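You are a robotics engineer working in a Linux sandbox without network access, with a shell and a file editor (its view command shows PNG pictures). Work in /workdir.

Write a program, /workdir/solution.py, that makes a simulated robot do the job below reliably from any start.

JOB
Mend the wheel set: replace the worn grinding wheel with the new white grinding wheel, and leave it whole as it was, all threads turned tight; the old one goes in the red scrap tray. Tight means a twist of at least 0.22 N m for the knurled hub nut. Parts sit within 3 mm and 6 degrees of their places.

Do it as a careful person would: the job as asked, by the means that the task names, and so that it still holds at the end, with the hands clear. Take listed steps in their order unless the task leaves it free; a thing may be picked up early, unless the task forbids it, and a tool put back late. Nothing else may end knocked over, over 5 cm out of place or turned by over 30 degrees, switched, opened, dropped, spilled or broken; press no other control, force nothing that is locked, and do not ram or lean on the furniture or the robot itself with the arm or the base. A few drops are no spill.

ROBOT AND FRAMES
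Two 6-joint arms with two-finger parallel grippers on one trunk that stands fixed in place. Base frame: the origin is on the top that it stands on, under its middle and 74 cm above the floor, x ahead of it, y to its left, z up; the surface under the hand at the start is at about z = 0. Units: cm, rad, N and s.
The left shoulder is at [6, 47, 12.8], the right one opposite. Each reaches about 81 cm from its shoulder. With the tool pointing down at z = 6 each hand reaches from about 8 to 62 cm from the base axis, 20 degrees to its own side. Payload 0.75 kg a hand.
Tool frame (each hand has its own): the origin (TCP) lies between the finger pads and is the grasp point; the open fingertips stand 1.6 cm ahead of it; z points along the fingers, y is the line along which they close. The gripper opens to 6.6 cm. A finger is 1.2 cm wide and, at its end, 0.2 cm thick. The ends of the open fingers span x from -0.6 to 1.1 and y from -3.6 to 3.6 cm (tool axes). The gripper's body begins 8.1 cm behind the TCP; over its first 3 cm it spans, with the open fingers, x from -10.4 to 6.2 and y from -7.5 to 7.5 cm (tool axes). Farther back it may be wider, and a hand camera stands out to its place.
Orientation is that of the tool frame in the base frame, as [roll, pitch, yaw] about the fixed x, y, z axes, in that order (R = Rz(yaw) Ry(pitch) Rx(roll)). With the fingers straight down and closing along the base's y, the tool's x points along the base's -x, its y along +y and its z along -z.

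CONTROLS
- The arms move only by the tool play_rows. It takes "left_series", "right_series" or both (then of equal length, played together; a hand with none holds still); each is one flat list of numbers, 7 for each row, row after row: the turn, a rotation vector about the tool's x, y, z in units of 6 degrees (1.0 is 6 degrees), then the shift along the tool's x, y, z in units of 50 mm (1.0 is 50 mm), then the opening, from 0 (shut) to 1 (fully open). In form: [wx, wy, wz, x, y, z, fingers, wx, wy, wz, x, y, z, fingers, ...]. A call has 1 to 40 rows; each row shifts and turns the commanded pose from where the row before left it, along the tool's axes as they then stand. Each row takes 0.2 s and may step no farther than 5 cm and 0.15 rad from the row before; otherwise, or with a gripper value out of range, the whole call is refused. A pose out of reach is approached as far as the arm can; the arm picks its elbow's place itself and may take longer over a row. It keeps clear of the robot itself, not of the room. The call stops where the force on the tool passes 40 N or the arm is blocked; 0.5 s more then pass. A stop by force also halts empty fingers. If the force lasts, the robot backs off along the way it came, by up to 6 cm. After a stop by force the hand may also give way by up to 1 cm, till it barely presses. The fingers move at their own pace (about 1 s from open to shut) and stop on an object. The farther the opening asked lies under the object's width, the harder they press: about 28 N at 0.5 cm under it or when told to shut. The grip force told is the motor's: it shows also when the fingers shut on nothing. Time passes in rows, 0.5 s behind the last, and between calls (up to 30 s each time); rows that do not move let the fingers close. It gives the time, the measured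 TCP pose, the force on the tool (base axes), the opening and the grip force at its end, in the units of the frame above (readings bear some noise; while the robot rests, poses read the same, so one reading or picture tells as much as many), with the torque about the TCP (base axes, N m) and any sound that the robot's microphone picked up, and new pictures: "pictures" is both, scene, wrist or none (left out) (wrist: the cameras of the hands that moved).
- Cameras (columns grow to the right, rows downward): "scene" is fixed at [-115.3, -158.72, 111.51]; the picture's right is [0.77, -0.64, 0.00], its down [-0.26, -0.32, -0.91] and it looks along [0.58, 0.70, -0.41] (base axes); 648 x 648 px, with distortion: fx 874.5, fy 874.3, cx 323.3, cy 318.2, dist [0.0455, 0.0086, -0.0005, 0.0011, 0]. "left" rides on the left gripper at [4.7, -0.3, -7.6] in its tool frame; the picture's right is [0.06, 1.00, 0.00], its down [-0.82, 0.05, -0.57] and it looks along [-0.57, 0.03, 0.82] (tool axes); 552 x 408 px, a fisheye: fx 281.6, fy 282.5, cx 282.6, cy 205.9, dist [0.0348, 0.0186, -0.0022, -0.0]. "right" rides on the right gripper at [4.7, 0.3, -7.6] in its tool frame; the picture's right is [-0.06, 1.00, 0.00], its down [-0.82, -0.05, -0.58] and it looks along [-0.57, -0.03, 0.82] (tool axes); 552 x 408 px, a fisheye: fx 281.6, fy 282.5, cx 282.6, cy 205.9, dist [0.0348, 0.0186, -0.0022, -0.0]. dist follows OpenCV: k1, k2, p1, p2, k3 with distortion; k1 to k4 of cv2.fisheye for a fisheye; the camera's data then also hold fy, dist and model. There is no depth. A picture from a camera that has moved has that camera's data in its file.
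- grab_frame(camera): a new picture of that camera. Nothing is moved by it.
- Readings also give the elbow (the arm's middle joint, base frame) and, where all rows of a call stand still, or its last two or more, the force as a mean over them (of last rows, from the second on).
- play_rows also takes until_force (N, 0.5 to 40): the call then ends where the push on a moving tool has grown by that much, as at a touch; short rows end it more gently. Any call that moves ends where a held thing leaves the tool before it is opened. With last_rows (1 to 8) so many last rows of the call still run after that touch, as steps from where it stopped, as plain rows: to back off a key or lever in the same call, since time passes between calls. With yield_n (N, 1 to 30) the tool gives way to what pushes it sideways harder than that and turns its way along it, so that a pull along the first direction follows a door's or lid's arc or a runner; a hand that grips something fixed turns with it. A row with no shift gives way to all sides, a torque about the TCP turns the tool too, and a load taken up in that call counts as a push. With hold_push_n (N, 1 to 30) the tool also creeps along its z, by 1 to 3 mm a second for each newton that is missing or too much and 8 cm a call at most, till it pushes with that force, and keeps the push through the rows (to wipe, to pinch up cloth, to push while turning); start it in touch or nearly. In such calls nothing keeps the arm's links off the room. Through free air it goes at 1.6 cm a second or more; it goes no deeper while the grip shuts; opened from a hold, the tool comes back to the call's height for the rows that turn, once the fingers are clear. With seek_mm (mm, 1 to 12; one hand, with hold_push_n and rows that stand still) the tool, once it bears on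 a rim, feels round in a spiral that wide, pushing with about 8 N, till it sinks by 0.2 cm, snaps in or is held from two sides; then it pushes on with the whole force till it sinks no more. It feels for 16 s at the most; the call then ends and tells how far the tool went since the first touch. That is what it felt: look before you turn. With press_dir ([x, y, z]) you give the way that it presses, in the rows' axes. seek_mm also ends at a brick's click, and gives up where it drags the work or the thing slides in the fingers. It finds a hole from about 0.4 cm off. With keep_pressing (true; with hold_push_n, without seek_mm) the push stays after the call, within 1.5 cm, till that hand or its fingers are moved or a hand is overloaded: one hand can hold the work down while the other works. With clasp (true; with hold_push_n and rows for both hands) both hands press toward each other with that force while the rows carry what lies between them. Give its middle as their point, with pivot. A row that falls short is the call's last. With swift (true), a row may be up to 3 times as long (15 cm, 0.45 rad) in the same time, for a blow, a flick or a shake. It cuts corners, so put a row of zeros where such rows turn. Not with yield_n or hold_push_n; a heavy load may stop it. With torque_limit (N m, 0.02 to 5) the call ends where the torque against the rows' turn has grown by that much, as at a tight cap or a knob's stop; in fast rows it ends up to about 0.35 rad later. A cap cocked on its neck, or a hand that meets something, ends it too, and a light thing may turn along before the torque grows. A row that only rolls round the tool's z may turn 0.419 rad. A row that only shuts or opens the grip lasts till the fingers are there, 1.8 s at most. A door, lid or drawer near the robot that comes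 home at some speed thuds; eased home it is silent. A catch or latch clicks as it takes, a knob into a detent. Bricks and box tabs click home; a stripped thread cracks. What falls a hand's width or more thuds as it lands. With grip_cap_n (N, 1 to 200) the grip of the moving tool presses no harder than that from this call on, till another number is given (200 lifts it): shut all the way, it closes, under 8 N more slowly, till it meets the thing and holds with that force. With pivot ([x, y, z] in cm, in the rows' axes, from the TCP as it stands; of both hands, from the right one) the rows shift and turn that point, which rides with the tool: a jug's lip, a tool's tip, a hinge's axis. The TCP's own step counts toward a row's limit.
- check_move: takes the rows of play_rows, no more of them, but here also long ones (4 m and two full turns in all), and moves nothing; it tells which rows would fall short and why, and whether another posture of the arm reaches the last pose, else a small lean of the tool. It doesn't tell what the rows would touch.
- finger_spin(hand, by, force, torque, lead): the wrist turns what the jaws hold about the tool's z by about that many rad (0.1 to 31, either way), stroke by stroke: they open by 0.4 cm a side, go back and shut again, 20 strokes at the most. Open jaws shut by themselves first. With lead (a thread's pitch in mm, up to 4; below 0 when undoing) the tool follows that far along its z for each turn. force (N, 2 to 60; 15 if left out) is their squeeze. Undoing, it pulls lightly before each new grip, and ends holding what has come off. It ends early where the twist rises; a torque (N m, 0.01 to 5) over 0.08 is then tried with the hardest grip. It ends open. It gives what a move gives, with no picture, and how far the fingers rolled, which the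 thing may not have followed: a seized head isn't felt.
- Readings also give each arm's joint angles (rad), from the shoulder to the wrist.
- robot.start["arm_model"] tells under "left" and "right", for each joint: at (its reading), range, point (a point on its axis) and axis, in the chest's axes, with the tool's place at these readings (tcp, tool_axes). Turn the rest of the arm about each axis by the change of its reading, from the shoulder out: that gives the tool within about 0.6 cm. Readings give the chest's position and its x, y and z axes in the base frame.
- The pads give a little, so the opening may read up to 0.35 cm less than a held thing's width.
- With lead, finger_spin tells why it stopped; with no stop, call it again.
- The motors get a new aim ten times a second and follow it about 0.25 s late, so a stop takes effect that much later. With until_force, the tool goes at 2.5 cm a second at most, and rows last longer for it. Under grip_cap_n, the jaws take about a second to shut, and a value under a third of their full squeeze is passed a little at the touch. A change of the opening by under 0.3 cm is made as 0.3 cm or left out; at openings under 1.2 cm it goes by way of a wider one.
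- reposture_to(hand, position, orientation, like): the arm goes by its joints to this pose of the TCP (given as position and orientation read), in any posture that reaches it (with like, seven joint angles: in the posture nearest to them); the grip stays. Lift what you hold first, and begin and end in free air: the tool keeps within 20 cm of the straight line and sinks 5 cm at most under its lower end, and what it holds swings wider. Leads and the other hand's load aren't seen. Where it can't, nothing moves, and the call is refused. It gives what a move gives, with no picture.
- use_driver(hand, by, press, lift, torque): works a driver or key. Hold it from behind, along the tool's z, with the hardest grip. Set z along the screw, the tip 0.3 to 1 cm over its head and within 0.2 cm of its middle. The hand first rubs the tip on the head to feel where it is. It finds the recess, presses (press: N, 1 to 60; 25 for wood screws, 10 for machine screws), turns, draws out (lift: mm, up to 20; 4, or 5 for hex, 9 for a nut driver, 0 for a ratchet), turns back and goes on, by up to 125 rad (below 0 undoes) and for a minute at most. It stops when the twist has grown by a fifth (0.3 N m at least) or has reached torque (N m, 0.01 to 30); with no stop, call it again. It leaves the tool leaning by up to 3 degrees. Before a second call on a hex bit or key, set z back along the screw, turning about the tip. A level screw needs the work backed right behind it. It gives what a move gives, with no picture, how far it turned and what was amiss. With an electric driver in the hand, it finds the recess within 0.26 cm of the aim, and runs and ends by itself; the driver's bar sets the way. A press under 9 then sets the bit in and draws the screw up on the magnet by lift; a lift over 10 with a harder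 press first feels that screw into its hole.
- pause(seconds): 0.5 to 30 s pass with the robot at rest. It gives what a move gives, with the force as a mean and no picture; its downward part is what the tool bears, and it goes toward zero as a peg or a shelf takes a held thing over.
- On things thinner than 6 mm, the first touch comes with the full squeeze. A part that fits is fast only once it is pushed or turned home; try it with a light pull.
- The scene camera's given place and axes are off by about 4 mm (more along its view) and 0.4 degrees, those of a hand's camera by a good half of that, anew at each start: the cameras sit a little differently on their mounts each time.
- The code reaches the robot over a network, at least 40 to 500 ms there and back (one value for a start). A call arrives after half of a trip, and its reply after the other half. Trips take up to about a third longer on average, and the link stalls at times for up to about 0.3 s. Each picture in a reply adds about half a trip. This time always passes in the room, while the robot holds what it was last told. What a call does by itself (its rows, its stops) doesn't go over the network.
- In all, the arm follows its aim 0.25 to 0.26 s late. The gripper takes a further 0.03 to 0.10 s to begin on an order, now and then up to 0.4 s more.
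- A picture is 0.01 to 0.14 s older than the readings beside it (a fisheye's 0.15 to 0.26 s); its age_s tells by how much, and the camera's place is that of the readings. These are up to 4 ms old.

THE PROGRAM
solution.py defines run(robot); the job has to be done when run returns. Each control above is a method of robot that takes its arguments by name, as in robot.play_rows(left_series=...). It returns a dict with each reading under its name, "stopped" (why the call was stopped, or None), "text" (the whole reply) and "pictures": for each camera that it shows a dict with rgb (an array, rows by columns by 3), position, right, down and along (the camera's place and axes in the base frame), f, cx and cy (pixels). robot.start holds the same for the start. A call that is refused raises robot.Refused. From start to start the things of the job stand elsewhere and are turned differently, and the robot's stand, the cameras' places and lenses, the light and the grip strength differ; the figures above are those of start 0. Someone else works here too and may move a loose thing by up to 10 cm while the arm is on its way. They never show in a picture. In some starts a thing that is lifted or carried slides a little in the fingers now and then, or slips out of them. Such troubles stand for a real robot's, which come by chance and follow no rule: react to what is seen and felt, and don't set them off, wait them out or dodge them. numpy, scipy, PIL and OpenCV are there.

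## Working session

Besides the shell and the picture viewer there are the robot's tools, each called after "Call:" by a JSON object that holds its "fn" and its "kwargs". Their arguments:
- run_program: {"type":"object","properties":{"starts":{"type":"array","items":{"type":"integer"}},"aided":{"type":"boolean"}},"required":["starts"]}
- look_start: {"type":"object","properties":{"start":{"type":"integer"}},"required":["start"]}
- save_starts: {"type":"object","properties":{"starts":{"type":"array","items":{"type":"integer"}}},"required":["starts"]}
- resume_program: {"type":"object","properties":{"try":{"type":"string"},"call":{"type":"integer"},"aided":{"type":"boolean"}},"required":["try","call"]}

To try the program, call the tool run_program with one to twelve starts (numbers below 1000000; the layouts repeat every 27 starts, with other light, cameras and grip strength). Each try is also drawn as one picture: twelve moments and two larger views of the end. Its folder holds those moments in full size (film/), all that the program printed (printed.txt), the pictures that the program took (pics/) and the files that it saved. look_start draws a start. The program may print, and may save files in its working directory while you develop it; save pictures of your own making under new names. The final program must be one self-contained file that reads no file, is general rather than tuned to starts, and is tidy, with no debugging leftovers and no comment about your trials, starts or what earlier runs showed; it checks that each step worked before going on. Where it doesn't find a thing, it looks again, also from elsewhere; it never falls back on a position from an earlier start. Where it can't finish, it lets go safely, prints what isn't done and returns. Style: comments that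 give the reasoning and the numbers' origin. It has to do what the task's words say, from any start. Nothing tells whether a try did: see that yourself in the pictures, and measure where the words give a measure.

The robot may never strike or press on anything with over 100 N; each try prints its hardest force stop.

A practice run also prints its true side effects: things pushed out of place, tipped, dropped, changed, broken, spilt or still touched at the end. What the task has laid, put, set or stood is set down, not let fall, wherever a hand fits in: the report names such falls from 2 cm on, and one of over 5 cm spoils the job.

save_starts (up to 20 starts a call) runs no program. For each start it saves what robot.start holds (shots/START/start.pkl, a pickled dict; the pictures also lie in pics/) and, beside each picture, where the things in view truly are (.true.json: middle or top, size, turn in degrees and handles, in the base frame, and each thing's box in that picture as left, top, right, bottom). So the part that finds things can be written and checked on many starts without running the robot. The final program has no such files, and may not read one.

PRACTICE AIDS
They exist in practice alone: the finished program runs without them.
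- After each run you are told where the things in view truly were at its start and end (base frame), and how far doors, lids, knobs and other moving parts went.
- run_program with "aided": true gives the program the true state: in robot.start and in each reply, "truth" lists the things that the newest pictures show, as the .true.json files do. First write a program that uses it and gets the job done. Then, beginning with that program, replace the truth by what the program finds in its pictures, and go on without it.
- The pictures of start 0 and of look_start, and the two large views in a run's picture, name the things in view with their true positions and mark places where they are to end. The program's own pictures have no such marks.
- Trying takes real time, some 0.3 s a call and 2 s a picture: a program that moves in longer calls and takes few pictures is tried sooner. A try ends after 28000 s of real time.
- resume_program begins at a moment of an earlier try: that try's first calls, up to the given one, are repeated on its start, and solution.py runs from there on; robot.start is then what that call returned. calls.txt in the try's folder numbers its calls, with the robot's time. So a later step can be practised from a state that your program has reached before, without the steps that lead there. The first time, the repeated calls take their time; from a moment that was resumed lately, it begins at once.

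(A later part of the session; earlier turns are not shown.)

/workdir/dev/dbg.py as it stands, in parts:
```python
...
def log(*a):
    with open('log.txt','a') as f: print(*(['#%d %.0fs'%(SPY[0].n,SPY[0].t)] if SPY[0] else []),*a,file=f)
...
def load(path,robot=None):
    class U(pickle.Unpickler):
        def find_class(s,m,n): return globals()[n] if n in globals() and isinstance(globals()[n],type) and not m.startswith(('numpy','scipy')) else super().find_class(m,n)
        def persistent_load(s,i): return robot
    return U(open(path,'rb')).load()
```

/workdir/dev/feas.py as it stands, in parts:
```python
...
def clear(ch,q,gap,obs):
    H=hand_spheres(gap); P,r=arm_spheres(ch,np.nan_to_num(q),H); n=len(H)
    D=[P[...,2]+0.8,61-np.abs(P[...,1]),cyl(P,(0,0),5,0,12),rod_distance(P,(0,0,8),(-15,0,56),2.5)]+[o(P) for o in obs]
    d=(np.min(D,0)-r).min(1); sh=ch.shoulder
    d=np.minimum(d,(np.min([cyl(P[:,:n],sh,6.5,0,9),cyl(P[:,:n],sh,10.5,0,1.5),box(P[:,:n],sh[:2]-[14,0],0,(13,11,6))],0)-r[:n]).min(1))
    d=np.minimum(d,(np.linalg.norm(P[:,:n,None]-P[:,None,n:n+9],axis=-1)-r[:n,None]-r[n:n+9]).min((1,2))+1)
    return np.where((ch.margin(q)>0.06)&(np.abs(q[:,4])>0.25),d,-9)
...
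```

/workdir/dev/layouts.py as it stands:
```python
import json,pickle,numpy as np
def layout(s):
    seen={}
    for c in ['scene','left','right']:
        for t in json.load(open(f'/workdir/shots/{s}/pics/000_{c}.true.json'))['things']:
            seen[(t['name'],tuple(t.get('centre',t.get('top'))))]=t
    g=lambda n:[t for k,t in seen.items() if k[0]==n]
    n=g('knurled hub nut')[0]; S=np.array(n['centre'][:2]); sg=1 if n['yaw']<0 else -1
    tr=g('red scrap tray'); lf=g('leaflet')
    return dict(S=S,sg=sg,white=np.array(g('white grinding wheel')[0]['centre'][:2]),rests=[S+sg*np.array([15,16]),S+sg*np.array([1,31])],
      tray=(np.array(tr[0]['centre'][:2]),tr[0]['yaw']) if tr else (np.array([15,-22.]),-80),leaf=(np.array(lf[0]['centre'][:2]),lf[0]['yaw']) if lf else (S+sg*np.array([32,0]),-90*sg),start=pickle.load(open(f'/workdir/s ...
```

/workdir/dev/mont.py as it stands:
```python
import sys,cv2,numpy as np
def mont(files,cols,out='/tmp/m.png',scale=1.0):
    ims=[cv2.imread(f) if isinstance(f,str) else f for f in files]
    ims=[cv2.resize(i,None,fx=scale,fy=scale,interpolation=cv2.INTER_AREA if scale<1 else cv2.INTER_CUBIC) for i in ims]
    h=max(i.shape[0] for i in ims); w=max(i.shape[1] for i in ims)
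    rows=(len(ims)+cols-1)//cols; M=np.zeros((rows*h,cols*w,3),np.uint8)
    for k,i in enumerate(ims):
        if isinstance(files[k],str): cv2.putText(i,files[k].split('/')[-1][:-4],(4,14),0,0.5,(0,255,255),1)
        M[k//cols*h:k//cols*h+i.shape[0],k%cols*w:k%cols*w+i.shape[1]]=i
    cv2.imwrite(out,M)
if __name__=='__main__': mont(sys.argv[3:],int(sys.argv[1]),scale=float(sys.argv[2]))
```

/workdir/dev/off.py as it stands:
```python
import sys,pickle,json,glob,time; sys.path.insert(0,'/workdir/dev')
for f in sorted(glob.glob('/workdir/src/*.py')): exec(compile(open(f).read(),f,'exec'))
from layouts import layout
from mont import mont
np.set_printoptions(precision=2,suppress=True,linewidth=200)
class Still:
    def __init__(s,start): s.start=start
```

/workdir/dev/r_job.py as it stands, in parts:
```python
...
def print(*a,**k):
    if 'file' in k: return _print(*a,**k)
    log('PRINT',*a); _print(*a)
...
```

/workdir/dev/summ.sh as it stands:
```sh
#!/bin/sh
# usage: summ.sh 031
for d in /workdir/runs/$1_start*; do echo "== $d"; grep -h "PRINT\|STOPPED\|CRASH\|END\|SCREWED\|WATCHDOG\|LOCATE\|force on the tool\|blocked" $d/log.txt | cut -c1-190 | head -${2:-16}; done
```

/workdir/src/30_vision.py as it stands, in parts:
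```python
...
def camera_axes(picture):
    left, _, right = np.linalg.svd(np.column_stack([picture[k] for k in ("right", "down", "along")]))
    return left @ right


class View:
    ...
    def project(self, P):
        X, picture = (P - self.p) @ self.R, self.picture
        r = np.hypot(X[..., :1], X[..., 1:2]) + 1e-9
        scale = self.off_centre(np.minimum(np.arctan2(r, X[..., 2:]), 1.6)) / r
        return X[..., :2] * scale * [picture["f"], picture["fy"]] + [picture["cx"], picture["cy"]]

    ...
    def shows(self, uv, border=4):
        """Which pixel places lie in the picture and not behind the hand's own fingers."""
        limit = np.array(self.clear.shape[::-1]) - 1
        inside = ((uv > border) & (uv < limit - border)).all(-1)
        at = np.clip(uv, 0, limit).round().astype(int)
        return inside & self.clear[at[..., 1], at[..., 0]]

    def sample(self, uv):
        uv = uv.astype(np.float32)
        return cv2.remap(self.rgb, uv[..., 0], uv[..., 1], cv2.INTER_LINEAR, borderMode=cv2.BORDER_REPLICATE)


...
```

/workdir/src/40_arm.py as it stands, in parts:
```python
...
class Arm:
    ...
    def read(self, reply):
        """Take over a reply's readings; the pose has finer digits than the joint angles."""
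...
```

Call:
{"fn": "run_program", "kwargs": {"starts": [26,15,1,19,0,2,3,4,5,7,8,10], "aided": true}}

```text
start 26: the program ran to its end; ended at 741 s after 460 calls; force stops 0; side effects: none; picture: runs/031_start26/film.png
truly, at the start (base frame, cm): white grinding wheel middle [0.5, 21.2, 4.1], turned -101.0 degrees; pink grinding wheel middle [13.0, 2.5, 11.4], turned -90.0 degrees; steel flange middle [13.0, 2.5, 12.8], turned -90.0 degrees; brass thrust collar middle [13.0, 2.5, 14.4], turned -90.0 degrees; knurled hub nut middle [13.0, 2.5, 16.2], turned -90.0 degrees; worn grinding wheel middle [13.0, 2.5, 7.6], turned -90.0 degrees; scrap top [20.9, -18.4, 0.4], turned -73.0 degrees; wheel rest middle [28.0, 18.5, 2.3], turned -90.0 degrees; leaflet middle [49.8, -0.3, 13.3], turned -93.0 degrees; red scrap tray middle [20.9, -18.4, 1.5], turned -73.0 degrees; wheel rest middle [14.0, 33.5, 2.3], turned -90.0 degrees; wheel rest middle [0.5, 21.2, 2.3], turned -126.0 degrees
truly, at the end (base frame, cm): white grinding wheel middle [13.0, 2.5, 7.6], turned -33.0 degrees; green wheel spacer middle [13.0, 2.5, 9.5], turned -120.0 degrees; pink grinding wheel middle [13.0, 2.5, 11.4], turned -88.0 degrees; steel flange middle [13.0, 2.5, 12.8], turned -131.0 degrees; brass thrust collar middle [13.0, 2.5, 14.4], turned -90.0 degrees; knurled hub nut middle [13.0, 2.5, 16.2], turned 93.0 degrees; worn grinding wheel middle [21.0, -19.6, 1.1], turned -106.0 degrees; scrap top [21.0, -19.2, 0.4], turned -72.0 degrees; safety goggles middle [53.0, -41.5, 3.7], turned -110.0 degrees; wheel rest middle [14.0, 33.5, 2.3], turned -90.0 degrees; work gloves middle [53.3, 45.3, 1.3], turned -78.0 degrees; wheel rest middle [28.0,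 18.5, 2.3], turned -90.0 degrees; red scrap tray middle [21.0, -19.2, 1.5], turned -72.0 degrees

start 15: the program ran to its end; ended at 702 s after 460 calls; force stops 0; side effects: none; picture: runs/031_start15/film.png
truly, at the start (base frame, cm): white grinding wheel middle [0.6, 17.6, 4.1], turned -98.0 degrees; green wheel spacer middle [13.0, 2.5, 9.5], turned -90.0 degrees; pink grinding wheel middle [13.0, 2.5, 11.4], turned -90.0 degrees; steel flange middle [13.0, 2.5, 12.8], turned -90.0 degrees; brass thrust collar middle [13.0, 2.5, 14.4], turned -90.0 degrees; knurled hub nut middle [13.0, 2.5, 16.2], turned -90.0 degrees; worn grinding wheel middle [13.0, 2.5, 7.6], turned -90.0 degrees; scrap top [4.9, -22.1, 0.4], turned -53.0 degrees; wheel rest middle [28.0, 18.5, 2.3], turned -90.0 degrees; leaflet middle [48.7, 0.6, 13.3], turned -101.0 degrees; safety goggles middle [53.0, -41.5, 3.7], turned -110.0 degrees; wheel rest middle [14.0, 33.5, 2.3], turned -90.0 degrees; wheel rest middle [0.6, 17.6, 2.3], turned -123.0 degrees
truly, at the end (base frame, cm): white grinding wheel middle [13.0, 2.6, 7.6], turned -45.0 degrees; green wheel spacer middle [13.0, 2.5, 9.5], turned -150.0 degrees; pink grinding wheel middle [13.0, 2.6, 11.4], turned -90.0 degrees; steel flange middle [13.0, 2.5, 12.8], turned -90.0 degrees; brass thrust collar middle [13.0, 2.5, 14.4], turned -60.0 degrees; knurled hub nut middle [13.0, 2.5, 16.2], turned 91.0 degrees; worn grinding wheel middle [7.3, -23.3, 1.1], turned -78.0 degrees; scrap top [7.4, -22.8, 0.4], turned -62.0 degrees; safety goggles middle [53.0, -41.5, 3.7], turned -110.0 degrees; wheel rest middle [14.0, 33.5, 2.3], turned -90.0 degrees; work gloves middle [53.3, 45.3, 1.3], turned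 -78.0 degrees; wheel rest middle [28.0, 18.5, 2.3], turned -90.0 degrees; red scrap tray middle [7.4, -22.8, 1.5], turned -62.0 degrees

start 1: the program ran to its end; ended at 901 s after 463 calls; force stops 0; side effects: none; picture: runs/031_start1/film.png
truly, at the start (base frame, cm): white grinding wheel middle [30.0, -16.8, 4.1], turned 140.0 degrees; pink grinding wheel middle [12.0, 2.5, 11.4], turned 90.0 degrees; steel flange middle [12.0, 2.5, 12.8], turned 90.0 degrees; brass thrust collar middle [12.0, 2.5, 14.4], turned 90.0 degrees; knurled hub nut middle [12.0, 2.5, 16.2], turned 90.0 degrees; worn grinding wheel middle [12.0, 2.5, 7.6], turned 90.0 degrees; scrap top [23.3, 24.1, 0.4], turned 102.0 degrees; wheel rest middle [30.0, -16.8, 2.3], turned 115.0 degrees; red scrap tray middle [23.3, 24.1, 1.5], turned 102.0 degrees; wheel rest middle [11.0, -28.5, 2.3], turned 90.0 degrees; wheel rest middle [-3.0, -13.5, 2.3], turned 90.0 degrees
truly, at the end (base frame, cm): white grinding wheel middle [12.0, 2.5, 7.6], turned -179.0 degrees; pink grinding wheel middle [12.0, 2.5, 11.4], turned 105.0 degrees; steel flange middle [12.0, 2.5, 12.8], turned 120.0 degrees; brass thrust collar middle [12.0, 2.5, 14.4], turned -30.0 degrees; knurled hub nut middle [12.0, 2.5, 16.2], turned -110.0 degrees; worn grinding wheel middle [21.2, 23.0, 1.1], turned 173.0 degrees; scrap top [23.2, 24.1, 0.4], turned 102.0 degrees; red scrap tray middle [23.2, 24.1, 1.5], turned 102.0 degrees; wheel rest middle [11.0, -28.5, 2.3], turned 90.0 degrees; wheel rest middle [30.0, -16.8, 2.3], turned 115.0 degrees

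start 19: the program ran to its end; ended at 994 s after 494 calls; force stops 0; side effects: none; picture: runs/031_start19/film.png
truly, at the start (base frame, cm): white grinding wheel middle [15.7, -15.6, 4.1], turned 99.0 degrees; pink grinding wheel middle [12.0, 2.5, 11.4], turned 90.0 degrees; steel flange middle [12.0, 2.5, 12.8], turned 90.0 degrees; brass thrust collar middle [12.0, 2.5, 14.4], turned 90.0 degrees; knurled hub nut middle [12.0, 2.5, 16.2], turned 90.0 degrees; worn grinding wheel middle [12.0, 2.5, 7.6], turned 90.0 degrees; scrap top [8.4, 23.1, 0.4], turned 103.0 degrees; red scrap tray middle [8.4, 23.1, 1.5], turned 103.0 degrees; wheel rest middle [11.0, -28.5, 2.3], turned 90.0 degrees
truly, at the end (base frame, cm): white grinding wheel middle [12.0, 2.5, 7.6], turned 95.0 degrees; pink grinding wheel middle [12.0, 2.5, 11.4], turned 105.0 degrees; steel flange middle [12.0, 2.5, 12.8], turned 90.0 degrees; brass thrust collar middle [12.0, 2.5, 14.4], turned -60.0 degrees; knurled hub nut middle [12.0, 2.5, 16.2], turned -170.0 degrees; worn grinding wheel middle [8.9, 23.7, 1.1], turned 91.0 degrees; scrap top [8.4, 23.1, 0.4], turned 103.0 degrees; wheel rest middle [11.0, -28.5, 2.3], turned 90.0 degrees; red scrap tray middle [8.4, 23.1, 1.5], turned 103.0 degrees

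start 0: the program ran to its end; ended at 750 s after 456 calls; force stops 0; side effects: none; picture: runs/031_start0/film.png
truly, at the start (base frame, cm): white grinding wheel middle [6.0, 18.5, 4.1], turned -85.0 degrees; pink grinding wheel middle [18.0, -2.5, 11.4], turned -90.0 degrees; steel flange middle [18.0, -2.5, 12.8], turned -90.0 degrees; brass thrust collar middle [18.0, -2.5, 14.4], turned -90.0 degrees; knurled hub nut middle [18.0, -2.5, 16.2], turned -90.0 degrees; worn grinding wheel middle [18.0, -2.5, 7.6], turned -90.0 degrees; scrap top [23.5, -22.7, 0.4], turned -57.0 degrees; wheel rest middle [33.0, 13.5, 2.3], turned -90.0 degrees; red scrap tray middle [23.5, -22.7, 1.5], turned -57.0 degrees; leaflet middle [50.5, -7.2, 13.3], turned -89.0 degrees; wheel rest middle [19.0, 28.5, 2.3], turned -90.0 degrees; wheel rest middle [6.0, 18.5, 2.3], turned -110.0 degrees
truly, at the end (base frame, cm): white grinding wheel middle [18.0, -2.4, 7.6], turned -112.0 degrees; pink grinding wheel middle [18.0, -2.4, 11.4], turned -90.0 degrees; steel flange middle [18.0, -2.5, 12.8], turned -106.0 degrees; brass thrust collar middle [18.0, -2.5, 14.4], turned -75.0 degrees; knurled hub nut middle [18.0, -2.5, 16.2], turned 37.0 degrees; worn grinding wheel middle [21.1, -22.5, 1.1], turned -141.0 degrees; scrap top [23.5, -22.7, 0.4], turned -57.0 degrees; wheel rest middle [19.0, 28.5, 2.3], turned -90.0 degrees; safety goggles middle [58.0, -46.5, 3.7], turned -110.0 degrees; red scrap tray middle [23.5, -22.7, 1.5], turned -57.0 degrees; work gloves middle [58.3, 40.3, 1.3], turned -78.0 degrees

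start 2: the program ran to its end; ended at 826 s after 458 calls; force stops 0; side effects: none; picture: runs/031_start2/film.png
truly, at the start (base frame, cm): white grinding wheel middle [4.1, 20.4, 4.1], turned -30.0 degrees; green wheel spacer middle [18.0, 7.5, 9.5], turned -90.0 degrees; pink grinding wheel middle [18.0, 7.5, 11.4], turned -90.0 degrees; steel flange middle [18.0, 7.5, 12.8], turned -90.0 degrees; brass thrust collar middle [18.0, 7.5, 14.4], turned -90.0 degrees; knurled hub nut middle [18.0, 7.5, 16.2], turned -90.0 degrees; worn grinding wheel middle [18.0, 7.5, 7.6], turned -90.0 degrees; scrap top [16.5, -24.3, 0.4], turned -109.0 degrees; wheel rest middle [33.0, 23.5, 2.3], turned -90.0 degrees; red scrap tray middle [16.5, -24.3, 1.5], turned -109.0 degrees; leaflet middle [56.8, -1.5, 13.3], turned -91.0 degrees; wheel rest middle [19.0, 38.5, 2.3], turned -90.0 degrees; wheel rest middle [4.1, 20.4, 2.3], turned -55.0 degrees
truly, at the end (base frame, cm): white grinding wheel middle [18.0, 7.5, 7.6], turned 22.0 degrees; green wheel spacer middle [18.0, 7.5, 9.5], turned -90.0 degrees; pink grinding wheel middle [18.0, 7.5, 11.4], turned -90.0 degrees; steel flange middle [18.0, 7.5, 12.8], turned -90.0 degrees; brass thrust collar middle [18.0, 7.5, 14.4], turned -119.0 degrees; knurled hub nut middle [18.0, 7.5, 16.2], turned 61.0 degrees; worn grinding wheel middle [16.7, -25.2, 1.1], turned -84.0 degrees; scrap top [16.5, -24.3, 0.4], turned -109.0 degrees; wheel rest middle [19.0, 38.5, 2.3], turned -90.0 degrees; wheel rest middle [33.0, 23.5, 2.3], turned -90.0 degrees; red scrap tray middle [16.5, -24.3, 1.5], turned -109.0 degrees; safety goggles middle [58.0, -36.5, 3.7], turned -110.0 degrees; work gloves middle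 [58.3, 50.3, 1.3], turned -78.0 degrees
Trying again, since the robot will not let its hand go to the white wheel that way.

start 3: the program ran to its end; ended at 770 s after 461 calls; force stops 1, the hardest at 45 N; side effects: none; picture: runs/031_start3/film.png
truly, at the start (base frame, cm): white grinding wheel middle [25.9, -11.7, 4.1], turned 122.0 degrees; pink grinding wheel middle [12.0, 2.5, 11.4], turned 90.0 degrees; steel flange middle [12.0, 2.5, 12.8], turned 90.0 degrees; brass thrust collar middle [12.0, 2.5, 14.4], turned 90.0 degrees; knurled hub nut middle [12.0, 2.5, 16.2], turned 90.0 degrees; worn grinding wheel middle [12.0, 2.5, 7.6], turned 90.0 degrees; scrap top [20.4, 22.1, 0.4], turned 94.0 degrees; red scrap tray middle [20.4, 22.1, 1.5], turned 94.0 degrees; wheel rest middle [11.0, -28.5, 2.3], turned 90.0 degrees
truly, at the end (base frame, cm): white grinding wheel middle [12.0, 2.5, 7.6], turned 145.0 degrees; pink grinding wheel middle [12.0, 2.5, 11.4], turned 90.0 degrees; steel flange middle [12.0, 2.5, 12.8], turned 90.0 degrees; brass thrust collar middle [12.0, 2.5, 14.4], turned 75.0 degrees; knurled hub nut middle [12.0, 2.5, 16.2], turned -137.0 degrees; worn grinding wheel middle [18.8, 21.9, 1.1], turned 150.0 degrees; scrap top [20.4, 22.1, 0.4], turned 94.0 degrees; wheel rest middle [11.0, -28.5, 2.3], turned 90.0 degrees; red scrap tray middle [20.4, 22.1, 1.5], turned 94.0 degrees
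Trying again, since the pink wheel is not where it was.

start 4: the program ran to its end; ended at 694 s after 453 calls; force stops 0; side effects: none; picture: runs/031_start4/film.png
truly, at the start (base frame, cm): white grinding wheel middle [6.4, 20.6, 4.1], turned -95.0 degrees; pink grinding wheel middle [13.0, 2.5, 11.4], turned -90.0 degrees; steel flange middle [13.0, 2.5, 12.8], turned -90.0 degrees; brass thrust collar middle [13.0, 2.5, 14.4], turned -90.0 degrees; knurled hub nut middle [13.0, 2.5, 16.2], turned -90.0 degrees; worn grinding wheel middle [13.0, 2.5, 7.6], turned -90.0 degrees; scrap top [22.2, -24.9, 0.4], turned -78.0 degrees; leaflet middle [48.9, -5.3, 13.3], turned -83.0 degrees; wheel rest middle [28.0, 18.5, 2.3], turned -90.0 degrees; red scrap tray middle [22.2, -24.9, 1.5], turned -78.0 degrees; wheel rest middle [6.4, 20.6, 2.3], turned -120.0 degrees; wheel rest middle [14.0, 33.5, 2.3], turned -90.0 degrees
truly, at the end (base frame, cm): white grinding wheel middle [13.0, 2.5, 7.6], turned -113.0 degrees; green wheel spacer middle [13.0, 2.5, 9.5], turned -165.0 degrees; pink grinding wheel middle [13.0, 2.5, 11.4], turned -106.0 degrees; steel flange middle [13.0, 2.5, 12.8], turned -59.0 degrees; brass thrust collar middle [13.0, 2.5, 14.4], turned -135.0 degrees; knurled hub nut middle [13.0, 2.5, 16.2], turned 68.0 degrees; worn grinding wheel middle [21.0, -24.9, 1.1], turned -164.0 degrees; scrap top [22.2, -24.9, 0.4], turned -78.0 degrees; safety goggles middle [53.0, -41.5, 3.7], turned -110.0 degrees; wheel rest middle [14.0, 33.5, 2.3], turned -90.0 degrees; red scrap tray middle [22.2, -24.9, 1.5], turned -78.0 degrees; work gloves middle [53.3, 45.3, 1.3], turned -78.0 degrees; wheel rest middle [28.0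, 18.5, 2.3], turned -90.0 degrees

start 5: the program ran to its end; ended at 83 s after 51 calls; force stops 0; side effects: none; picture: runs/031_start5/film.png
truly, at the start (base frame, cm): white grinding wheel middle [1.7, 19.8, 4.1], turned -30.0 degrees; green wheel spacer middle [18.0, 7.5, 9.5], turned -90.0 degrees; pink grinding wheel middle [18.0, 7.5, 11.4], turned -90.0 degrees; steel flange middle [18.0, 7.5, 12.8], turned -90.0 degrees; brass thrust collar middle [18.0, 7.5, 14.4], turned -90.0 degrees; knurled hub nut middle [18.0, 7.5, 16.2], turned -90.0 degrees; worn grinding wheel middle [18.0, 7.5, 7.6], turned -90.0 degrees; scrap top [11.6, -17.8, 0.4], turned -79.0 degrees; wheel rest middle [33.0, 23.5, 2.3], turned -90.0 degrees; wheel rest middle [19.0, 38.5, 2.3], turned -90.0 degrees; leaflet middle [51.8, 8.9, 13.3], turned -83.0 degrees; safety goggles middle [58.0, -36.5, 3.7], turned -110.0 degrees; wheel rest middle [1.7, 19.8, 2.3], turned -55.0 degrees
truly, at the end (base frame, cm): white grinding wheel middle [1.7, 19.8, 4.1], turned -30.0 degrees; green wheel spacer middle [18.0, 7.5, 9.5], turned -90.0 degrees; pink grinding wheel middle [18.0, 7.5, 11.4], turned -90.0 degrees; steel flange middle [18.0, 7.5, 12.8], turned -90.0 degrees; brass thrust collar middle [18.0, 7.5, 14.4], turned -90.0 degrees; knurled hub nut middle [18.0, 7.5, 16.2], turned -90.0 degrees; worn grinding wheel middle [18.0, 7.5, 7.6], turned -90.0 degrees; scrap top [11.6, -17.8, 0.4], turned -79.0 degrees; wheel rest middle [19.0, 38.5, 2.3], turned -90.0 degrees; wheel rest middle [33.0, 23.5, 2.3], turned -90.0 degrees; safety goggles middle [58.0, -36.5, 3.7], turned -110.0 degrees; work gloves middle [58.3, 50.3, 1.3], turned -78.0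 degrees

start 7: the program ran to its end; ended at 820 s after 496 calls; force stops 0; side effects: none; picture: runs/031_start7/film.png
truly, at the start (base frame, cm): white grinding wheel middle [-0.1, 22.8, 4.1], turned -43.0 degrees; green wheel spacer middle [18.0, 7.5, 9.5], turned -90.0 degrees; pink grinding wheel middle [18.0, 7.5, 11.4], turned -90.0 degrees; steel flange middle [18.0, 7.5, 12.8], turned -90.0 degrees; brass thrust collar middle [18.0, 7.5, 14.4], turned -90.0 degrees; knurled hub nut middle [18.0, 7.5, 16.2], turned -90.0 degrees; worn grinding wheel middle [18.0, 7.5, 7.6], turned -90.0 degrees; scrap top [18.2, -24.3, 0.4], turned -94.0 degrees; wheel rest middle [33.0, 23.5, 2.3], turned -90.0 degrees; leaflet middle [56.6, 12.1, 13.3], turned -94.0 degrees; wheel rest middle [19.0, 38.5, 2.3], turned -90.0 degrees; safety goggles middle [58.0, -36.5, 3.7], turned -110.0 degrees; red scrap tray middle [18.2, -24.3, 1.5], turned -94.0 degrees; wheel rest middle [-0.1, 22.8, 2.3], turned -68.0 degrees
truly, at the end (base frame, cm): white grinding wheel middle [18.0, 7.6, 7.6], turned 22.0 degrees; green wheel spacer middle [18.0, 7.5, 9.5], turned -120.0 degrees; pink grinding wheel middle [18.0, 7.5, 11.4], turned -98.0 degrees; steel flange middle [18.0, 7.5, 12.8], turned -90.0 degrees; brass thrust collar middle [18.0, 7.5, 14.4], turned -90.0 degrees; knurled hub nut middle [18.0, 7.5, 16.2], turned 43.0 degrees; worn grinding wheel middle [17.5, -26.2, 1.1], turned -54.0 degrees; scrap top [18.2, -24.3, 0.4], turned -94.0 degrees; wheel rest middle [19.0, 38.5, 2.3], turned -90.0 degrees; wheel rest middle [33.0, 23.5, 2.3], turned -90.0 degrees; red scrap tray middle [18.2, -24.3, 1.5], turned -94.0 degrees; safety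 goggles middle [58.0, -36.5, 3.7], turned -110.0 degrees; work gloves middle [58.3, 50.3, 1.3], turned -78.0 degrees
Trying again, since the tray does not stay in its place.

start 8: the program ran to its end; ended at 845 s after 471 calls; force stops 0; side effects: none; picture: runs/031_start8/film.png
truly, at the start (base frame, cm): white grinding wheel middle [3.8, 16.4, 4.1], turned -38.0 degrees; pink grinding wheel middle [18.0, 7.5, 11.4], turned -90.0 degrees; steel flange middle [18.0, 7.5, 12.8], turned -90.0 degrees; brass thrust collar middle [18.0, 7.5, 14.4], turned -90.0 degrees; knurled hub nut middle [18.0, 7.5, 16.2], turned -90.0 degrees; worn grinding wheel middle [18.0, 7.5, 7.6], turned -90.0 degrees; scrap top [18.3, -18.5, 0.4], turned -112.0 degrees; wheel rest middle [33.0, 23.5, 2.3], turned -90.0 degrees; leaflet middle [51.5, 10.7, 13.3], turned -96.0 degrees; wheel rest middle [19.0, 38.5, 2.3], turned -90.0 degrees; wheel rest middle [3.8, 16.4, 2.3], turned -63.0 degrees; safety goggles middle [58.0, -36.5, 3.7], turned -110.0 degrees; red scrap tray middle [18.3, -18.5, 1.5], turned -112.0 degrees
truly, at the end (base frame, cm): white grinding wheel middle [18.0, 7.5, 7.6], turned 3.0 degrees; pink grinding wheel middle [18.0, 7.5, 11.4], turned -90.0 degrees; steel flange middle [18.0, 7.5, 12.8], turned -105.0 degrees; brass thrust collar middle [18.0, 7.5, 14.4], turned -91.0 degrees; knurled hub nut middle [18.0, 7.5, 16.2], turned 60.0 degrees; worn grinding wheel middle [19.6, -20.7, 1.1], turned -84.0 degrees; scrap top [18.4, -18.5, 0.4], turned -112.0 degrees; wheel rest middle [19.0, 38.5, 2.3], turned -90.0 degrees; wheel rest middle [33.0, 23.5, 2.3], turned -90.0 degrees; safety goggles middle [58.0, -36.5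, 3.7], turned -110.0 degrees; work gloves middle [58.3, 50.3, 1.3], turned -78.0 degrees; red scrap tray middle [18.4, -18.5, 1.5], turned -112.0 degrees
Trying again, since the white wheel is not where it was.
Trying again, since the white wheel is not where it was.

start 10: the program ran to its end; ended at 917 s after 449 calls; force stops 0; side effects: none; picture: runs/031_start10/film.png
truly, at the start (base frame, cm): white grinding wheel middle [0.0, 21.1, 4.1], turned -103.0 degrees; pink grinding wheel middle [13.0, 2.5, 11.4], turned -90.0 degrees; steel flange middle [13.0, 2.5, 12.8], turned -90.0 degrees; brass thrust collar middle [13.0, 2.5, 14.4], turned -90.0 degrees; knurled hub nut middle [13.0, 2.5, 16.2], turned -90.0 degrees; worn grinding wheel middle [13.0, 2.5, 7.6], turned -90.0 degrees; scrap top [15.5, -20.8, 0.4], turned -53.0 degrees; leaflet middle [45.3, 1.1, 13.3], turned -94.0 degrees; wheel rest middle [28.0, 18.5, 2.3], turned -90.0 degrees; wheel rest middle [14.0, 33.5, 2.3], turned -90.0 degrees; red scrap tray middle [15.5, -20.8, 1.5], turned -53.0 degrees; wheel rest middle [0.0, 21.1, 2.3], turned -128.0 degrees
truly, at the end (base frame, cm): white grinding wheel middle [13.0, 2.5, 7.6], turned -41.0 degrees; green wheel spacer middle [13.0, 2.5, 9.5], turned 119.0 degrees; pink grinding wheel middle [13.0, 2.5, 11.4], turned -59.0 degrees; steel flange middle [13.0, 2.5, 12.8], turned -13.0 degrees; brass thrust collar middle [13.0, 2.5, 14.4], turned -150.0 degrees; knurled hub nut middle [13.0, 2.5, 16.2], turned 76.0 degrees; worn grinding wheel middle [17.4, -23.0, 2.3], turned -92.0 degrees; scrap top [16.0, -21.1, 0.4], turned -52.0 degrees; safety goggles middle [53.0, -41.5, 3.7], turned -110.0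 degrees; wheel rest middle [14.0, 33.5, 2.3], turned -90.0 degrees; work gloves middle [53.2, 45.3, 1.3], turned -78.0 degrees; wheel rest middle [28.0, 18.6, 2.3], turned -90.0 degrees; red scrap tray middle [16.0, -21.1, 1.5], turned -52.0 degrees
```

```bash
cd /workdir; sh dev/summ.sh 031; tail -30 runs/031_start5/log.txt | cut -c1-200
```

```text
== /workdir/runs/031_start0
#450 744s SCREWED True
#455 750s END [] cpu 41.336502814 wall 690.7221524715424
== /workdir/runs/031_start1
#458 892s SCREWED True
#463 900s END [] cpu 42.187384634 wall 788.2084047794342
== /workdir/runs/031_start10
#444 909s SCREWED True
#449 917s END [] cpu 42.809573108 wall 788.3545277118683
== /workdir/runs/031_start15
#455 696s SCREWED True
#460 702s END [] cpu 35.419928597 wall 674.8937900066376
== /workdir/runs/031_start19
#489 986s SCREWED True
#494 994s END [] cpu 64.975802773 wall 891.8385472297668
== /workdir/runs/031_start2
#232 423s PRINT Trying again, since the robot will not let its hand go to the white wheel that way.
#233 423s LOCATE white wheel [ 4.59 20.35  3.4 ] err [ 0.11  0.04 -0.05] tilt 0.0/0 true [4.1, 20.4, 4.1]
#240 434s LOCATED white wheel [ 4.53 20.36  3.4 ] err [ 0.06  0.06 -0.05] tilt 0.0/0 true [4.1, 20.4, 4.1] rest
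#453 818s SCREWED True
#458 826s END [] cpu 39.111469931 wall 733.2749700546265
== /workdir/runs/031_start26
#454 734s SCREWED True
#459 740s END [] cpu 36.365051261 wall 698.4332399368286
== /workdir/runs/031_start3
#38 61s    reposture_to stopped (right hand): the force on the tool passed its limit at 45 N (the readings are from after the stop) (hand on the robot's body); the commanded pose is now the 
#293 502s PRINT Trying again, since the pink wheel is not where it was.
#294 502s LOCATE pink wheel [ -2.43 -13.56   3.4 ] err [ 0.04 -0.03 -0.05] tilt 0.0/0 true [-2.6, -13.5, 4.1]
#301 510s LOCATED pink wheel [ -2.44 -13.6    3.4 ] err [ 0.03 -0.08 -0.05] tilt 0.0/0 true [-2.6, -13.5, 4.1] rest
#456 763s SCREWED True
#461 770s END [] cpu 47.139440969 wall 719.935135602951
== /workdir/runs/031_start4
#447 689s SCREWED True
#452 694s END [] cpu 38.28852487 wall 679.3696577548981
== /workdir/runs/031_start5
#51 83s STOPPED too few views of the wheel set to calibrate the arms Traceback (most recent call last):
#51 83s END [('nut', 'aside'), ('collar', 'aside'), ('flange', 'aside'), ('pink wheel', 'rest'), ('spacer', 'aside'), ('worn wheel', 'tray'), ('white wheel', 'hub'), ('spacer', 'hub'), ('pin
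== /workdir/runs/031_start7
#246 414s PRINT Trying again, since the tray does not stay in its place.
#489 814s SCREWED True
#494 820s END [] cpu 43.027386145 wall 756.5142178535461
== /workdir/runs/031_start8
#234 420s PRINT Trying again, since the white wheel is not where it was.
#235 420s LOCATE white wheel [ 3.94 16.34  3.4 ] err [-0.02 -0.03 -0.05] tilt 0.0/0 true [3.8, 16.4, 4.1]
#242 431s LOCATED white wheel [ 3.93 16.34  3.4 ] err [-0.03 -0.02 -0.05] tilt 0.0/0 true [3.8, 16.4, 4.1] rest
#248 443s PRINT Trying again, since the white wheel is not where it was.
#249 443s LOCATE white wheel [ 3.93 16.34  3.4 ] err [-0.03 -0.02 -0.05] tilt 0.0/0 true [3.8, 16.4, 4.1]
#257 457s LOCATED white wheel [ 3.93 16.33  3.4 ] err [-0.03 -0.04 -0.05] tilt 0.0/0 true [3.8, 16.4, 4.1] rest
#466 838s SCREWED True
#471 844s END [] cpu 41.93855895 wall 758.5210199356079
#1 0s       TRUTH wheel rest [19.  38.5  2.3] -> [33.  23.5  2.3] 0
#2 2s       TRUTH wheel rest [33.  23.5  2.3] -> [ 1.7 19.8  2.3] 0
#4 4s   search pink wheel 1 [18.88  6.12 10.7   0.  ] 0.65
#51 83s STOPPED too few views of the wheel set to calibrate the arms Traceback (most recent call last):
  File "solution.py", line 2014, in run
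    try: stage()
         ~~~~~^^
  File "solution.py", line 1854, in work
    self.prepare()
    ~~~~~~~~~~~~^^
  File "solution.py", line 1958, in g
    r=f(s,*a,**k)
  File "solution.py", line 1763, in prepare
    self.survey()
    ~~~~~~~~~~~^^
  File "solution.py", line 1395, in survey
    self.calibrate(views)
    ~~~~~~~~~~~~~~^^^^^^^
  File "solution.py", line 1425, in calibrate
    raise Trouble("too few views of the wheel set to calibrate the arms")
<run_path>.Trouble: too few views of the wheel set to calibrate the arms

#51 83s WITHDRAW [('nut', 'aside'), ('collar', 'aside'), ('flange', 'aside'), ('pink wheel', 'rest'), ('spacer', 'aside'), ('worn wheel', 'tray'), ('white wheel', 'hub'), ('spacer', 'hub'), ('pink whe
#51 83s END [('nut', 'aside'), ('collar', 'aside'), ('flange', 'aside'), ('pink wheel', 'rest'), ('spacer', 'aside'), ('worn wheel', 'tray'), ('white wheel', 'hub'), ('spacer', 'hub'), ('pink wheel', 
```

```bash
cd /workdir; ls runs/031_start5/pics | head -40; python3 dev/mont.py 4 0.75 $(ls runs/031_start5/pics/*.png | grep -v scene | sed -n '3,14p')
```

```text
000_left.json
000_left.png
000_right.json
000_right.png
000_scene.json
000_scene.png
004_left.json
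004_left.png
009_left.json
009_left.png
014_left.json
014_left.png
019_left.json
019_left.png
024_left.json
024_left.png
029_left.json
029_left.png
034_right.json
034_right.png
039_right.json
039_right.png
044_right.json
044_right.png
049_right.json
049_right.png
054_right.json
054_right.png
060_right.json
060_right.png
```

View /tmp/m.png

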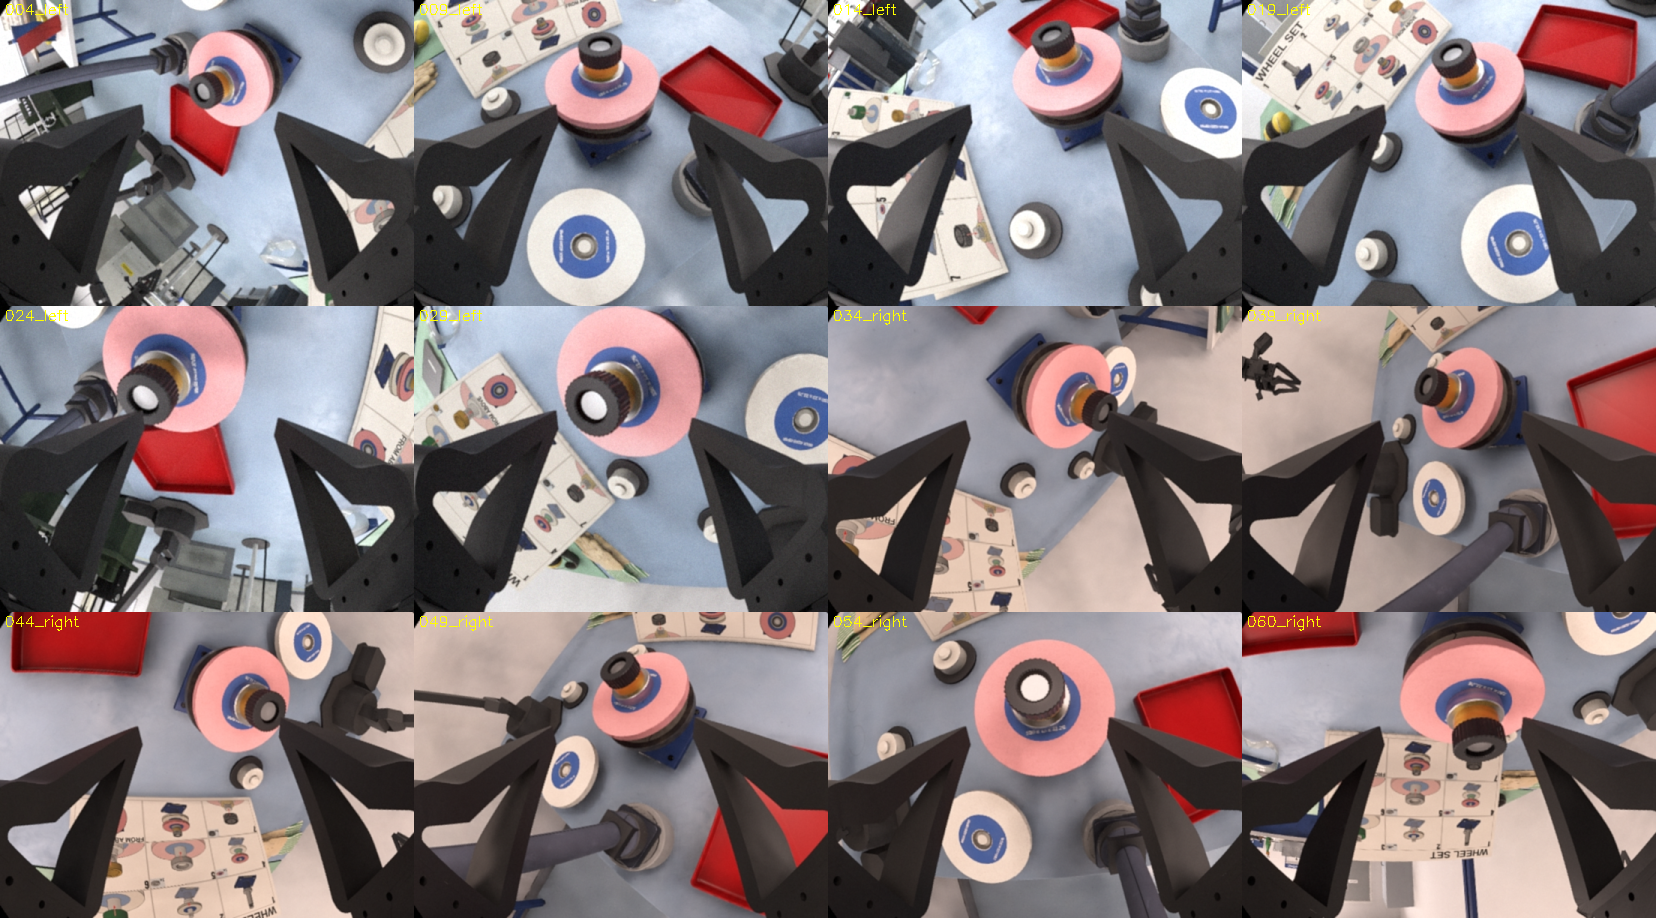

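```bash
cd /workdir; cat dev/views.py; cat runs/031_start5/pics/034_right.json | head -c 900; echo; ls shots | wc -l; ls shots/5 shots/5/pics
```

```text
exec(open('/workdir/dev/off.py').read())
import os,types,traceback
NAMES={'pink grinding wheel':'pink wheel','white grinding wheel':'white wheel','worn grinding wheel':'worn wheel','steel flange':'flange','brass thrust collar':'collar','knurled hub nut':'nut','green wheel spacer':'spacer','wheel rest':'rest','red scrap tray':'tray','leaflet':'leaflet'}
def load(path,robot=None):
    class U(pickle.Unpickler):
        def find_class(s,m,n): return globals()[n] if n in globals() and isinstance(globals()[n],type) and not m.startswith(('numpy','scipy')) else super().find_class(m,n)
        def persistent_load(s,i): return robot
    return U(open(path,'rb')).load()
def views(run,kind=''):
    (job,shift),_=load(run+'/s00.pkl') if os.path.exists(run+'/s00.pkl') else load(sorted(glob.glob(run+'/s??.pkl'))[0])
    for f in sorted(glob.glob(run+'/v*_%s*.jpg'%kind)):
        pic,q,side,gap,things,truth=pickle.load(open(f.split('_'+f.split('_')[-1])[0]+'.pkl','rb'))
        arm=[a for a in job.arms if a.side==side][0]; arm.q=q; arm.gap=gap
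        T=[Thing(n,p,R) for n,p,R in things]; tag=f.split('_')[-1][:-4]
        th=[t for t in T if tag.endswith(t.name.replace(' ',''))][0]; job.room.things=T; job.hub=[t for t in T if t.name=='hub'][0]
        for t in T:
            if t is not job.hub and np.linalg.norm((t.p-job.hub.p)[:2])<0.6 and t.p[2]<16: t.on=job.hub
            for r in T:
                if t.is_wheel and r.name=='rest' and np.linalg.norm((t.p-r.p)[:2])<1.5 and t.p[2]<4: t.on=r
        ts=[t for t in truth if NAMES.get(t['name'])==th.name]
        true=min([np.array(t['centre'])+shift for t in ts],key=lambda c:np.linalg.norm(c-th.p))-th.R[:,2]*(th.height/2 if th.name!='rest' else 2.3) if ts else None
        yield f,job,View(pic,arm),th,true
{"position": [30.22, -13.44, 31.56], "right": [-0.7098, 0.3351, 0.6196], "down": [0.6915, 0.4985, 0.5227], "along": [-0.1337, 0.7995, -0.5856], "f": 281.6, "cx": 282.6, "cy": 205.9, "fy": 282.5, "dist": [0.0348, 0.0186, -0.0022, -0.0], "model": "fisheye", "age_s": 0.233}
27
shots/5:
pics
start.pkl

shots/5/pics:
000_left.json
000_left.png
000_left.true.json
000_right.json
000_right.png
000_right.true.json
000_scene.json
000_scene.png
000_scene.true.json
```

```bash
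cd /workdir; cat > /tmp/t.py <<'EOF'
exec(open('/workdir/dev/off.py').read())
import os
class V(View):
    def __init__(s,f):
        s.picture=json.load(open(f[:-4]+'.json')); s.rgb=cv2.imread(f)[:,:,::-1].astype(np.float32)
        s.p=np.array(s.picture['position']); s.R=camera_axes(s.picture)
        s.clear=np.ones(s.rgb.shape[:2],bool); s.clear[150:,:190]=0; s.clear[150:,365:]=0
for run in sorted(glob.glob('/workdir/runs/031_*')+glob.glob('/workdir/runs/029_*')):
    for side in ('left','right'):
        rows=[];fs=[]
        for f in sorted(glob.glob(run+'/pics/*_%s.png'%side))[1:7]:
            v=V(f); uv=v.project(np.mgrid[-6:36:1.5,-40:40:1.5,0:1].reshape(3,-1).T)
            seen=v.sample(uv[None])[0][v.shows(uv)]+1
            old=seen[(seen[:,2]>1.08*seen[:,0])&(seen[:,2]<1.9*seen[:,0])&(seen[:,1]>45)]
            s=seen[seen[:,1]>45]; c=np.log(s/s[:,1:2])[:,[0,2]]; d=(np.linalg.norm(c[:,None]-c[None],axis=2)<0.05); m=np.median(s[d[d.sum(1).argmax()]],0)
            rows.append(np.r_[np.median(old,0),m,d.sum(1).max()/len(s)])
            fs.append(np.median(v.rgb[340:400,20:110].reshape(-1,3),0))
        r=np.array(rows); fg=np.mean(fs,0)
        print(run[-11:],side[0],'old B/R',np.round(r[:,2]/r[:,0],2),'mode',np.round(r[:,5]/r[:,3],2),'G',r[:,4].astype(int),'share',r[:,6].min().round(2),'finger',fg.round(0),(fg[2]/fg[0]).round(2))
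EOF
export OMP_NUM_THREADS=1 OPENBLAS_NUM_THREADS=1; python3 /tmp/t.py
```

```text
/029_start1 l old B/R [1.39 1.37 1.4  1.38 1.37 1.37] mode [1.39 1.38 1.4  1.38 1.37 1.37] G [118 119 109 117 107 117] share 0.33 finger [27. 27. 28.] 1.05
/029_start1 r old B/R [1.27 1.29 1.29 1.33 1.31 1.26] mode [1.27 1.27 1.3  1.33 1.31 1.24] G [150 149 141 123 147 162] share 0.41 finger [42. 43. 42.] 1.01
029_start15 l old B/R [1.27 1.27 1.29 1.31 1.32 1.3 ] mode [1.27 1.26 1.28 1.31 1.32 1.28] G [152 170 146 158 128 166] share 0.32 finger [38. 39. 39.] 1.02
029_start15 r old B/R [1.34 1.33 1.34 1.32 1.29 1.32] mode [1.34 1.33 1.34 1.33 1.25 1.32] G [129 134 120 141 135 143] share 0.37 finger [28. 29. 29.] 1.03
029_start19 l old B/R [1.39 1.4  1.39 1.38 1.4  1.39] mode [1.39 1.4  1.4  1.38 1.4  1.38] G [155 136 141 127 139 149] share 0.42 finger [26. 27. 29.] 1.12
029_start19 r old B/R [1.19 1.2  1.2  1.18 1.2  1.2 ] mode [1.19 1.15 1.21 1.16 1.21 1.19] G [146 157 134 148 126 132] share 0.33 finger [28. 27. 27.] 0.95
029_start26 l old B/R [1.23 1.24 1.25 1.28 1.27 1.28] mode [1.22 1.25 1.23 1.28 1.28 1.27] G [172 153 143 143 144 149] share 0.36 finger [31. 31. 32.] 1.05
029_start26 r old B/R [1.32 1.32 1.3  1.33 1.32 1.32] mode [1.32 1.32 1.29 1.31 1.32 1.32] G [125 123 134 127 118 123] share 0.38 finger [23. 24. 25.] 1.09
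/029_start6 l old B/R [1.23 1.19 1.17 1.19 1.2  1.24] mode [1.23 1.18 1.16 1.19 1.2  1.23] G [145 144 179 143 160 139] share 0.3 finger [31. 31. 32.] 1.03
/029_start6 r old B/R [1.14 1.16 1.15 1.15 1.14 1.12] mode [1.14 1.16 1.14 1.15 1.14 1.11] G [138 147 144 131 153 147] share 0.45 finger [34. 31. 30.] 0.89
/029_start9 l old B/R [1.24 1.25 1.25 1.25 1.29 1.25] mode [1.25 1.25 1.25 1.26 1.29 1.26] G [165 155 188 162 162 159] share 0.35 finger [30. 31. 33.] 1.08
/029_start9 r old B/R [1.25 1.25 1.27 1.24 1.26 1.24] mode [1.25 1.25 1.27 1.25 1.26 1.24] G [153 143 139 130 141 143] share 0.34 finger [27. 27. 27.] 1.01
/031_start0 l old B/R [1.24 1.25 1.22 1.26 1.25 1.25] mode [1.22 1.24 1.23 1.26 1.24 1.25] G [153 142 182 150 155 147] share 0.41 finger [35. 34. 36.] 1.02
/031_start0 r old B/R [1.34 1.35 1.35 1.34 1.3  1.36] mode [1.34 1.35 1.35 1.34 1.29 1.36] G [165 168 152 147 171 140] share 0.28 finger [38. 39. 41.] 1.07
/031_start1 l old B/R [1.38 1.38 1.4  1.38 1.36 1.37] mode [1.39 1.39 1.4  1.38 1.37 1.37] G [118 119 110 117 105 117] share 0.32 finger [27. 27. 28.] 1.05
/031_start1 r old B/R [1.27 1.29 1.3  1.32 1.31 1.24] mode [1.27 1.28 1.3  1.33 1.31 1.25] G [150 149 141 123 147 162] share 0.41 finger [42. 43. 43.] 1.0
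031_start10 l old B/R [1.23 1.24 1.22 1.26 1.27 1.21] mode [1.23 1.23 1.21 1.25 1.27 1.23] G [137 128 148 139 128 138] share 0.28 finger [38. 38. 38.] 1.0
031_start10 r old B/R [1.31 1.3  1.3  1.3  1.31 1.26] mode [1.31 1.3  1.3  1.3  1.32 1.26] G [127 141 129 123 127 141] share 0.43 finger [30. 30. 30.] 1.03
031_start15 l old B/R [1.27 1.28 1.3  1.31 1.31 1.3 ] mode [1.27 1.26 1.28 1.31 1.31 1.3 ] G [152 169 147 159 129 165] share 0.3 finger [38. 39. 38.] 1.02
031_start15 r old B/R [1.34 1.32 1.33 1.32 1.3  1.32] mode [1.34 1.33 1.33 1.33 1.26 1.32] G [117 134 120 141 135 142] share 0.38 finger [28. 28. 29.] 1.04
031_start19 l old B/R [1.39 1.4  1.4  1.38 1.4  1.38] mode [1.39 1.4  1.41 1.39 1.4  1.38] G [155 136 138 127 132 145] share 0.43 finger [25. 26. 28.] 1.13
031_start19 r old B/R [1.19 1.2  1.2  1.18 1.2  1.2 ] mode [1.19 1.15 1.2  1.16 1.21 1.19] G [134 145 121 154 128 125] share 0.34 finger [27. 25. 25.] 0.94
/031_start2 l old B/R [1.13 1.16 1.14 1.17 1.14 1.16] mode [1.13 1.13 1.13 1.16 1.13 1.16] G [137 118 132 110 129 117] share 0.39 finger [21. 21. 20.] 0.98
/031_start2 r old B/R [1.2  1.21 1.19 1.2  1.19 1.19] mode [1.2  1.2  1.19 1.19 1.19 1.18] G [129 137 148 138 142 139] share 0.43 finger [30. 30. 28.] 0.93
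031_start26 l old B/R [1.23 1.24 1.24 1.28 1.27 1.29] mode [1.22 1.25 1.23 1.27 1.27 1.27] G [172 150 169 133 140 131] share 0.37 finger [30. 30. 32.] 1.06
031_start26 r old B/R [1.32 1.31 1.31 1.33 1.32 1.31] mode [1.32 1.32 1.31 1.32 1.32 1.32] G [125 132 128 124 122 126] share 0.36 finger [23. 24. 25.] 1.09
/031_start3 l old B/R [1.27 1.27 1.27 1.27 1.27 1.26] mode [1.27 1.27 1.27 1.27 1.26 1.25] G [141 133 118 128 112 130] share 0.31 finger [27. 28. 27.] 0.99
/031_start3 r old B/R [1.13 1.15 1.15 1.15 1.18 1.12] mode [1.15 1.12 1.15 1.12 1.17 1.11] G [119 130 125 143 134 134] share 0.31 finger [34. 32. 30.] 0.89
/031_start4 l old B/R [1.17 1.16 1.19 1.2  1.18 1.16] mode [1.17 1.16 1.18 1.19 1.16 1.17] G [170 169 162 155 153 174] share 0.33 finger [23. 23. 23.] 0.99
/031_start4 r old B/R [1.28 1.28 1.27 1.28 1.28 1.29] mode [1.27 1.28 1.28 1.28 1.29 1.29] G [135 153 139 152 145 149] share 0.46 finger [25. 26. 26.] 1.07
/031_start5 l old B/R [1.2  1.17 1.18 1.21 1.2  1.22] mode [1.2  1.19 1.18 1.2  1.2  1.22] G [185 169 216 181 200 161] share 0.43 finger [32. 32. 33.] 1.05
/031_start5 r old B/R [1.38 1.2  1.13 1.23 1.72 1.12] mode [1.06 1.06 1.06 1.07 1.06 1.04] G [148 140 150 140 149 155] share 0.47 finger [34. 29. 28.] 0.83
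/031_start7 l old B/R [1.24 1.23 1.24 1.24 1.23 1.27] mode [1.24 1.23 1.25 1.24 1.23 1.27] G [170 175 168 163 177 168] share 0.37 finger [33. 33. 36.] 1.1
/031_start7 r old B/R [1.31 1.31 1.29 1.3  1.29 1.31] mode [1.31 1.31 1.29 1.3  1.29 1.31] G [119 125 114 119 129 128] share 0.46 finger [27. 28. 29.] 1.08
/031_start8 l old B/R [1.13 1.15 1.13 1.17 1.19 1.17] mode [1.13 1.13 1.12 1.17 1.18 1.16] G [165 162 150 135 131 155] share 0.4 finger [34. 33. 32.] 0.95
/031_start8 r old B/R [1.27 1.28 1.27 1.26 1.26 1.28] mode [1.27 1.28 1.27 1.26 1.26 1.29] G [128 110 124 131 132 128] share 0.44 finger [30. 30. 30.] 1.0
```

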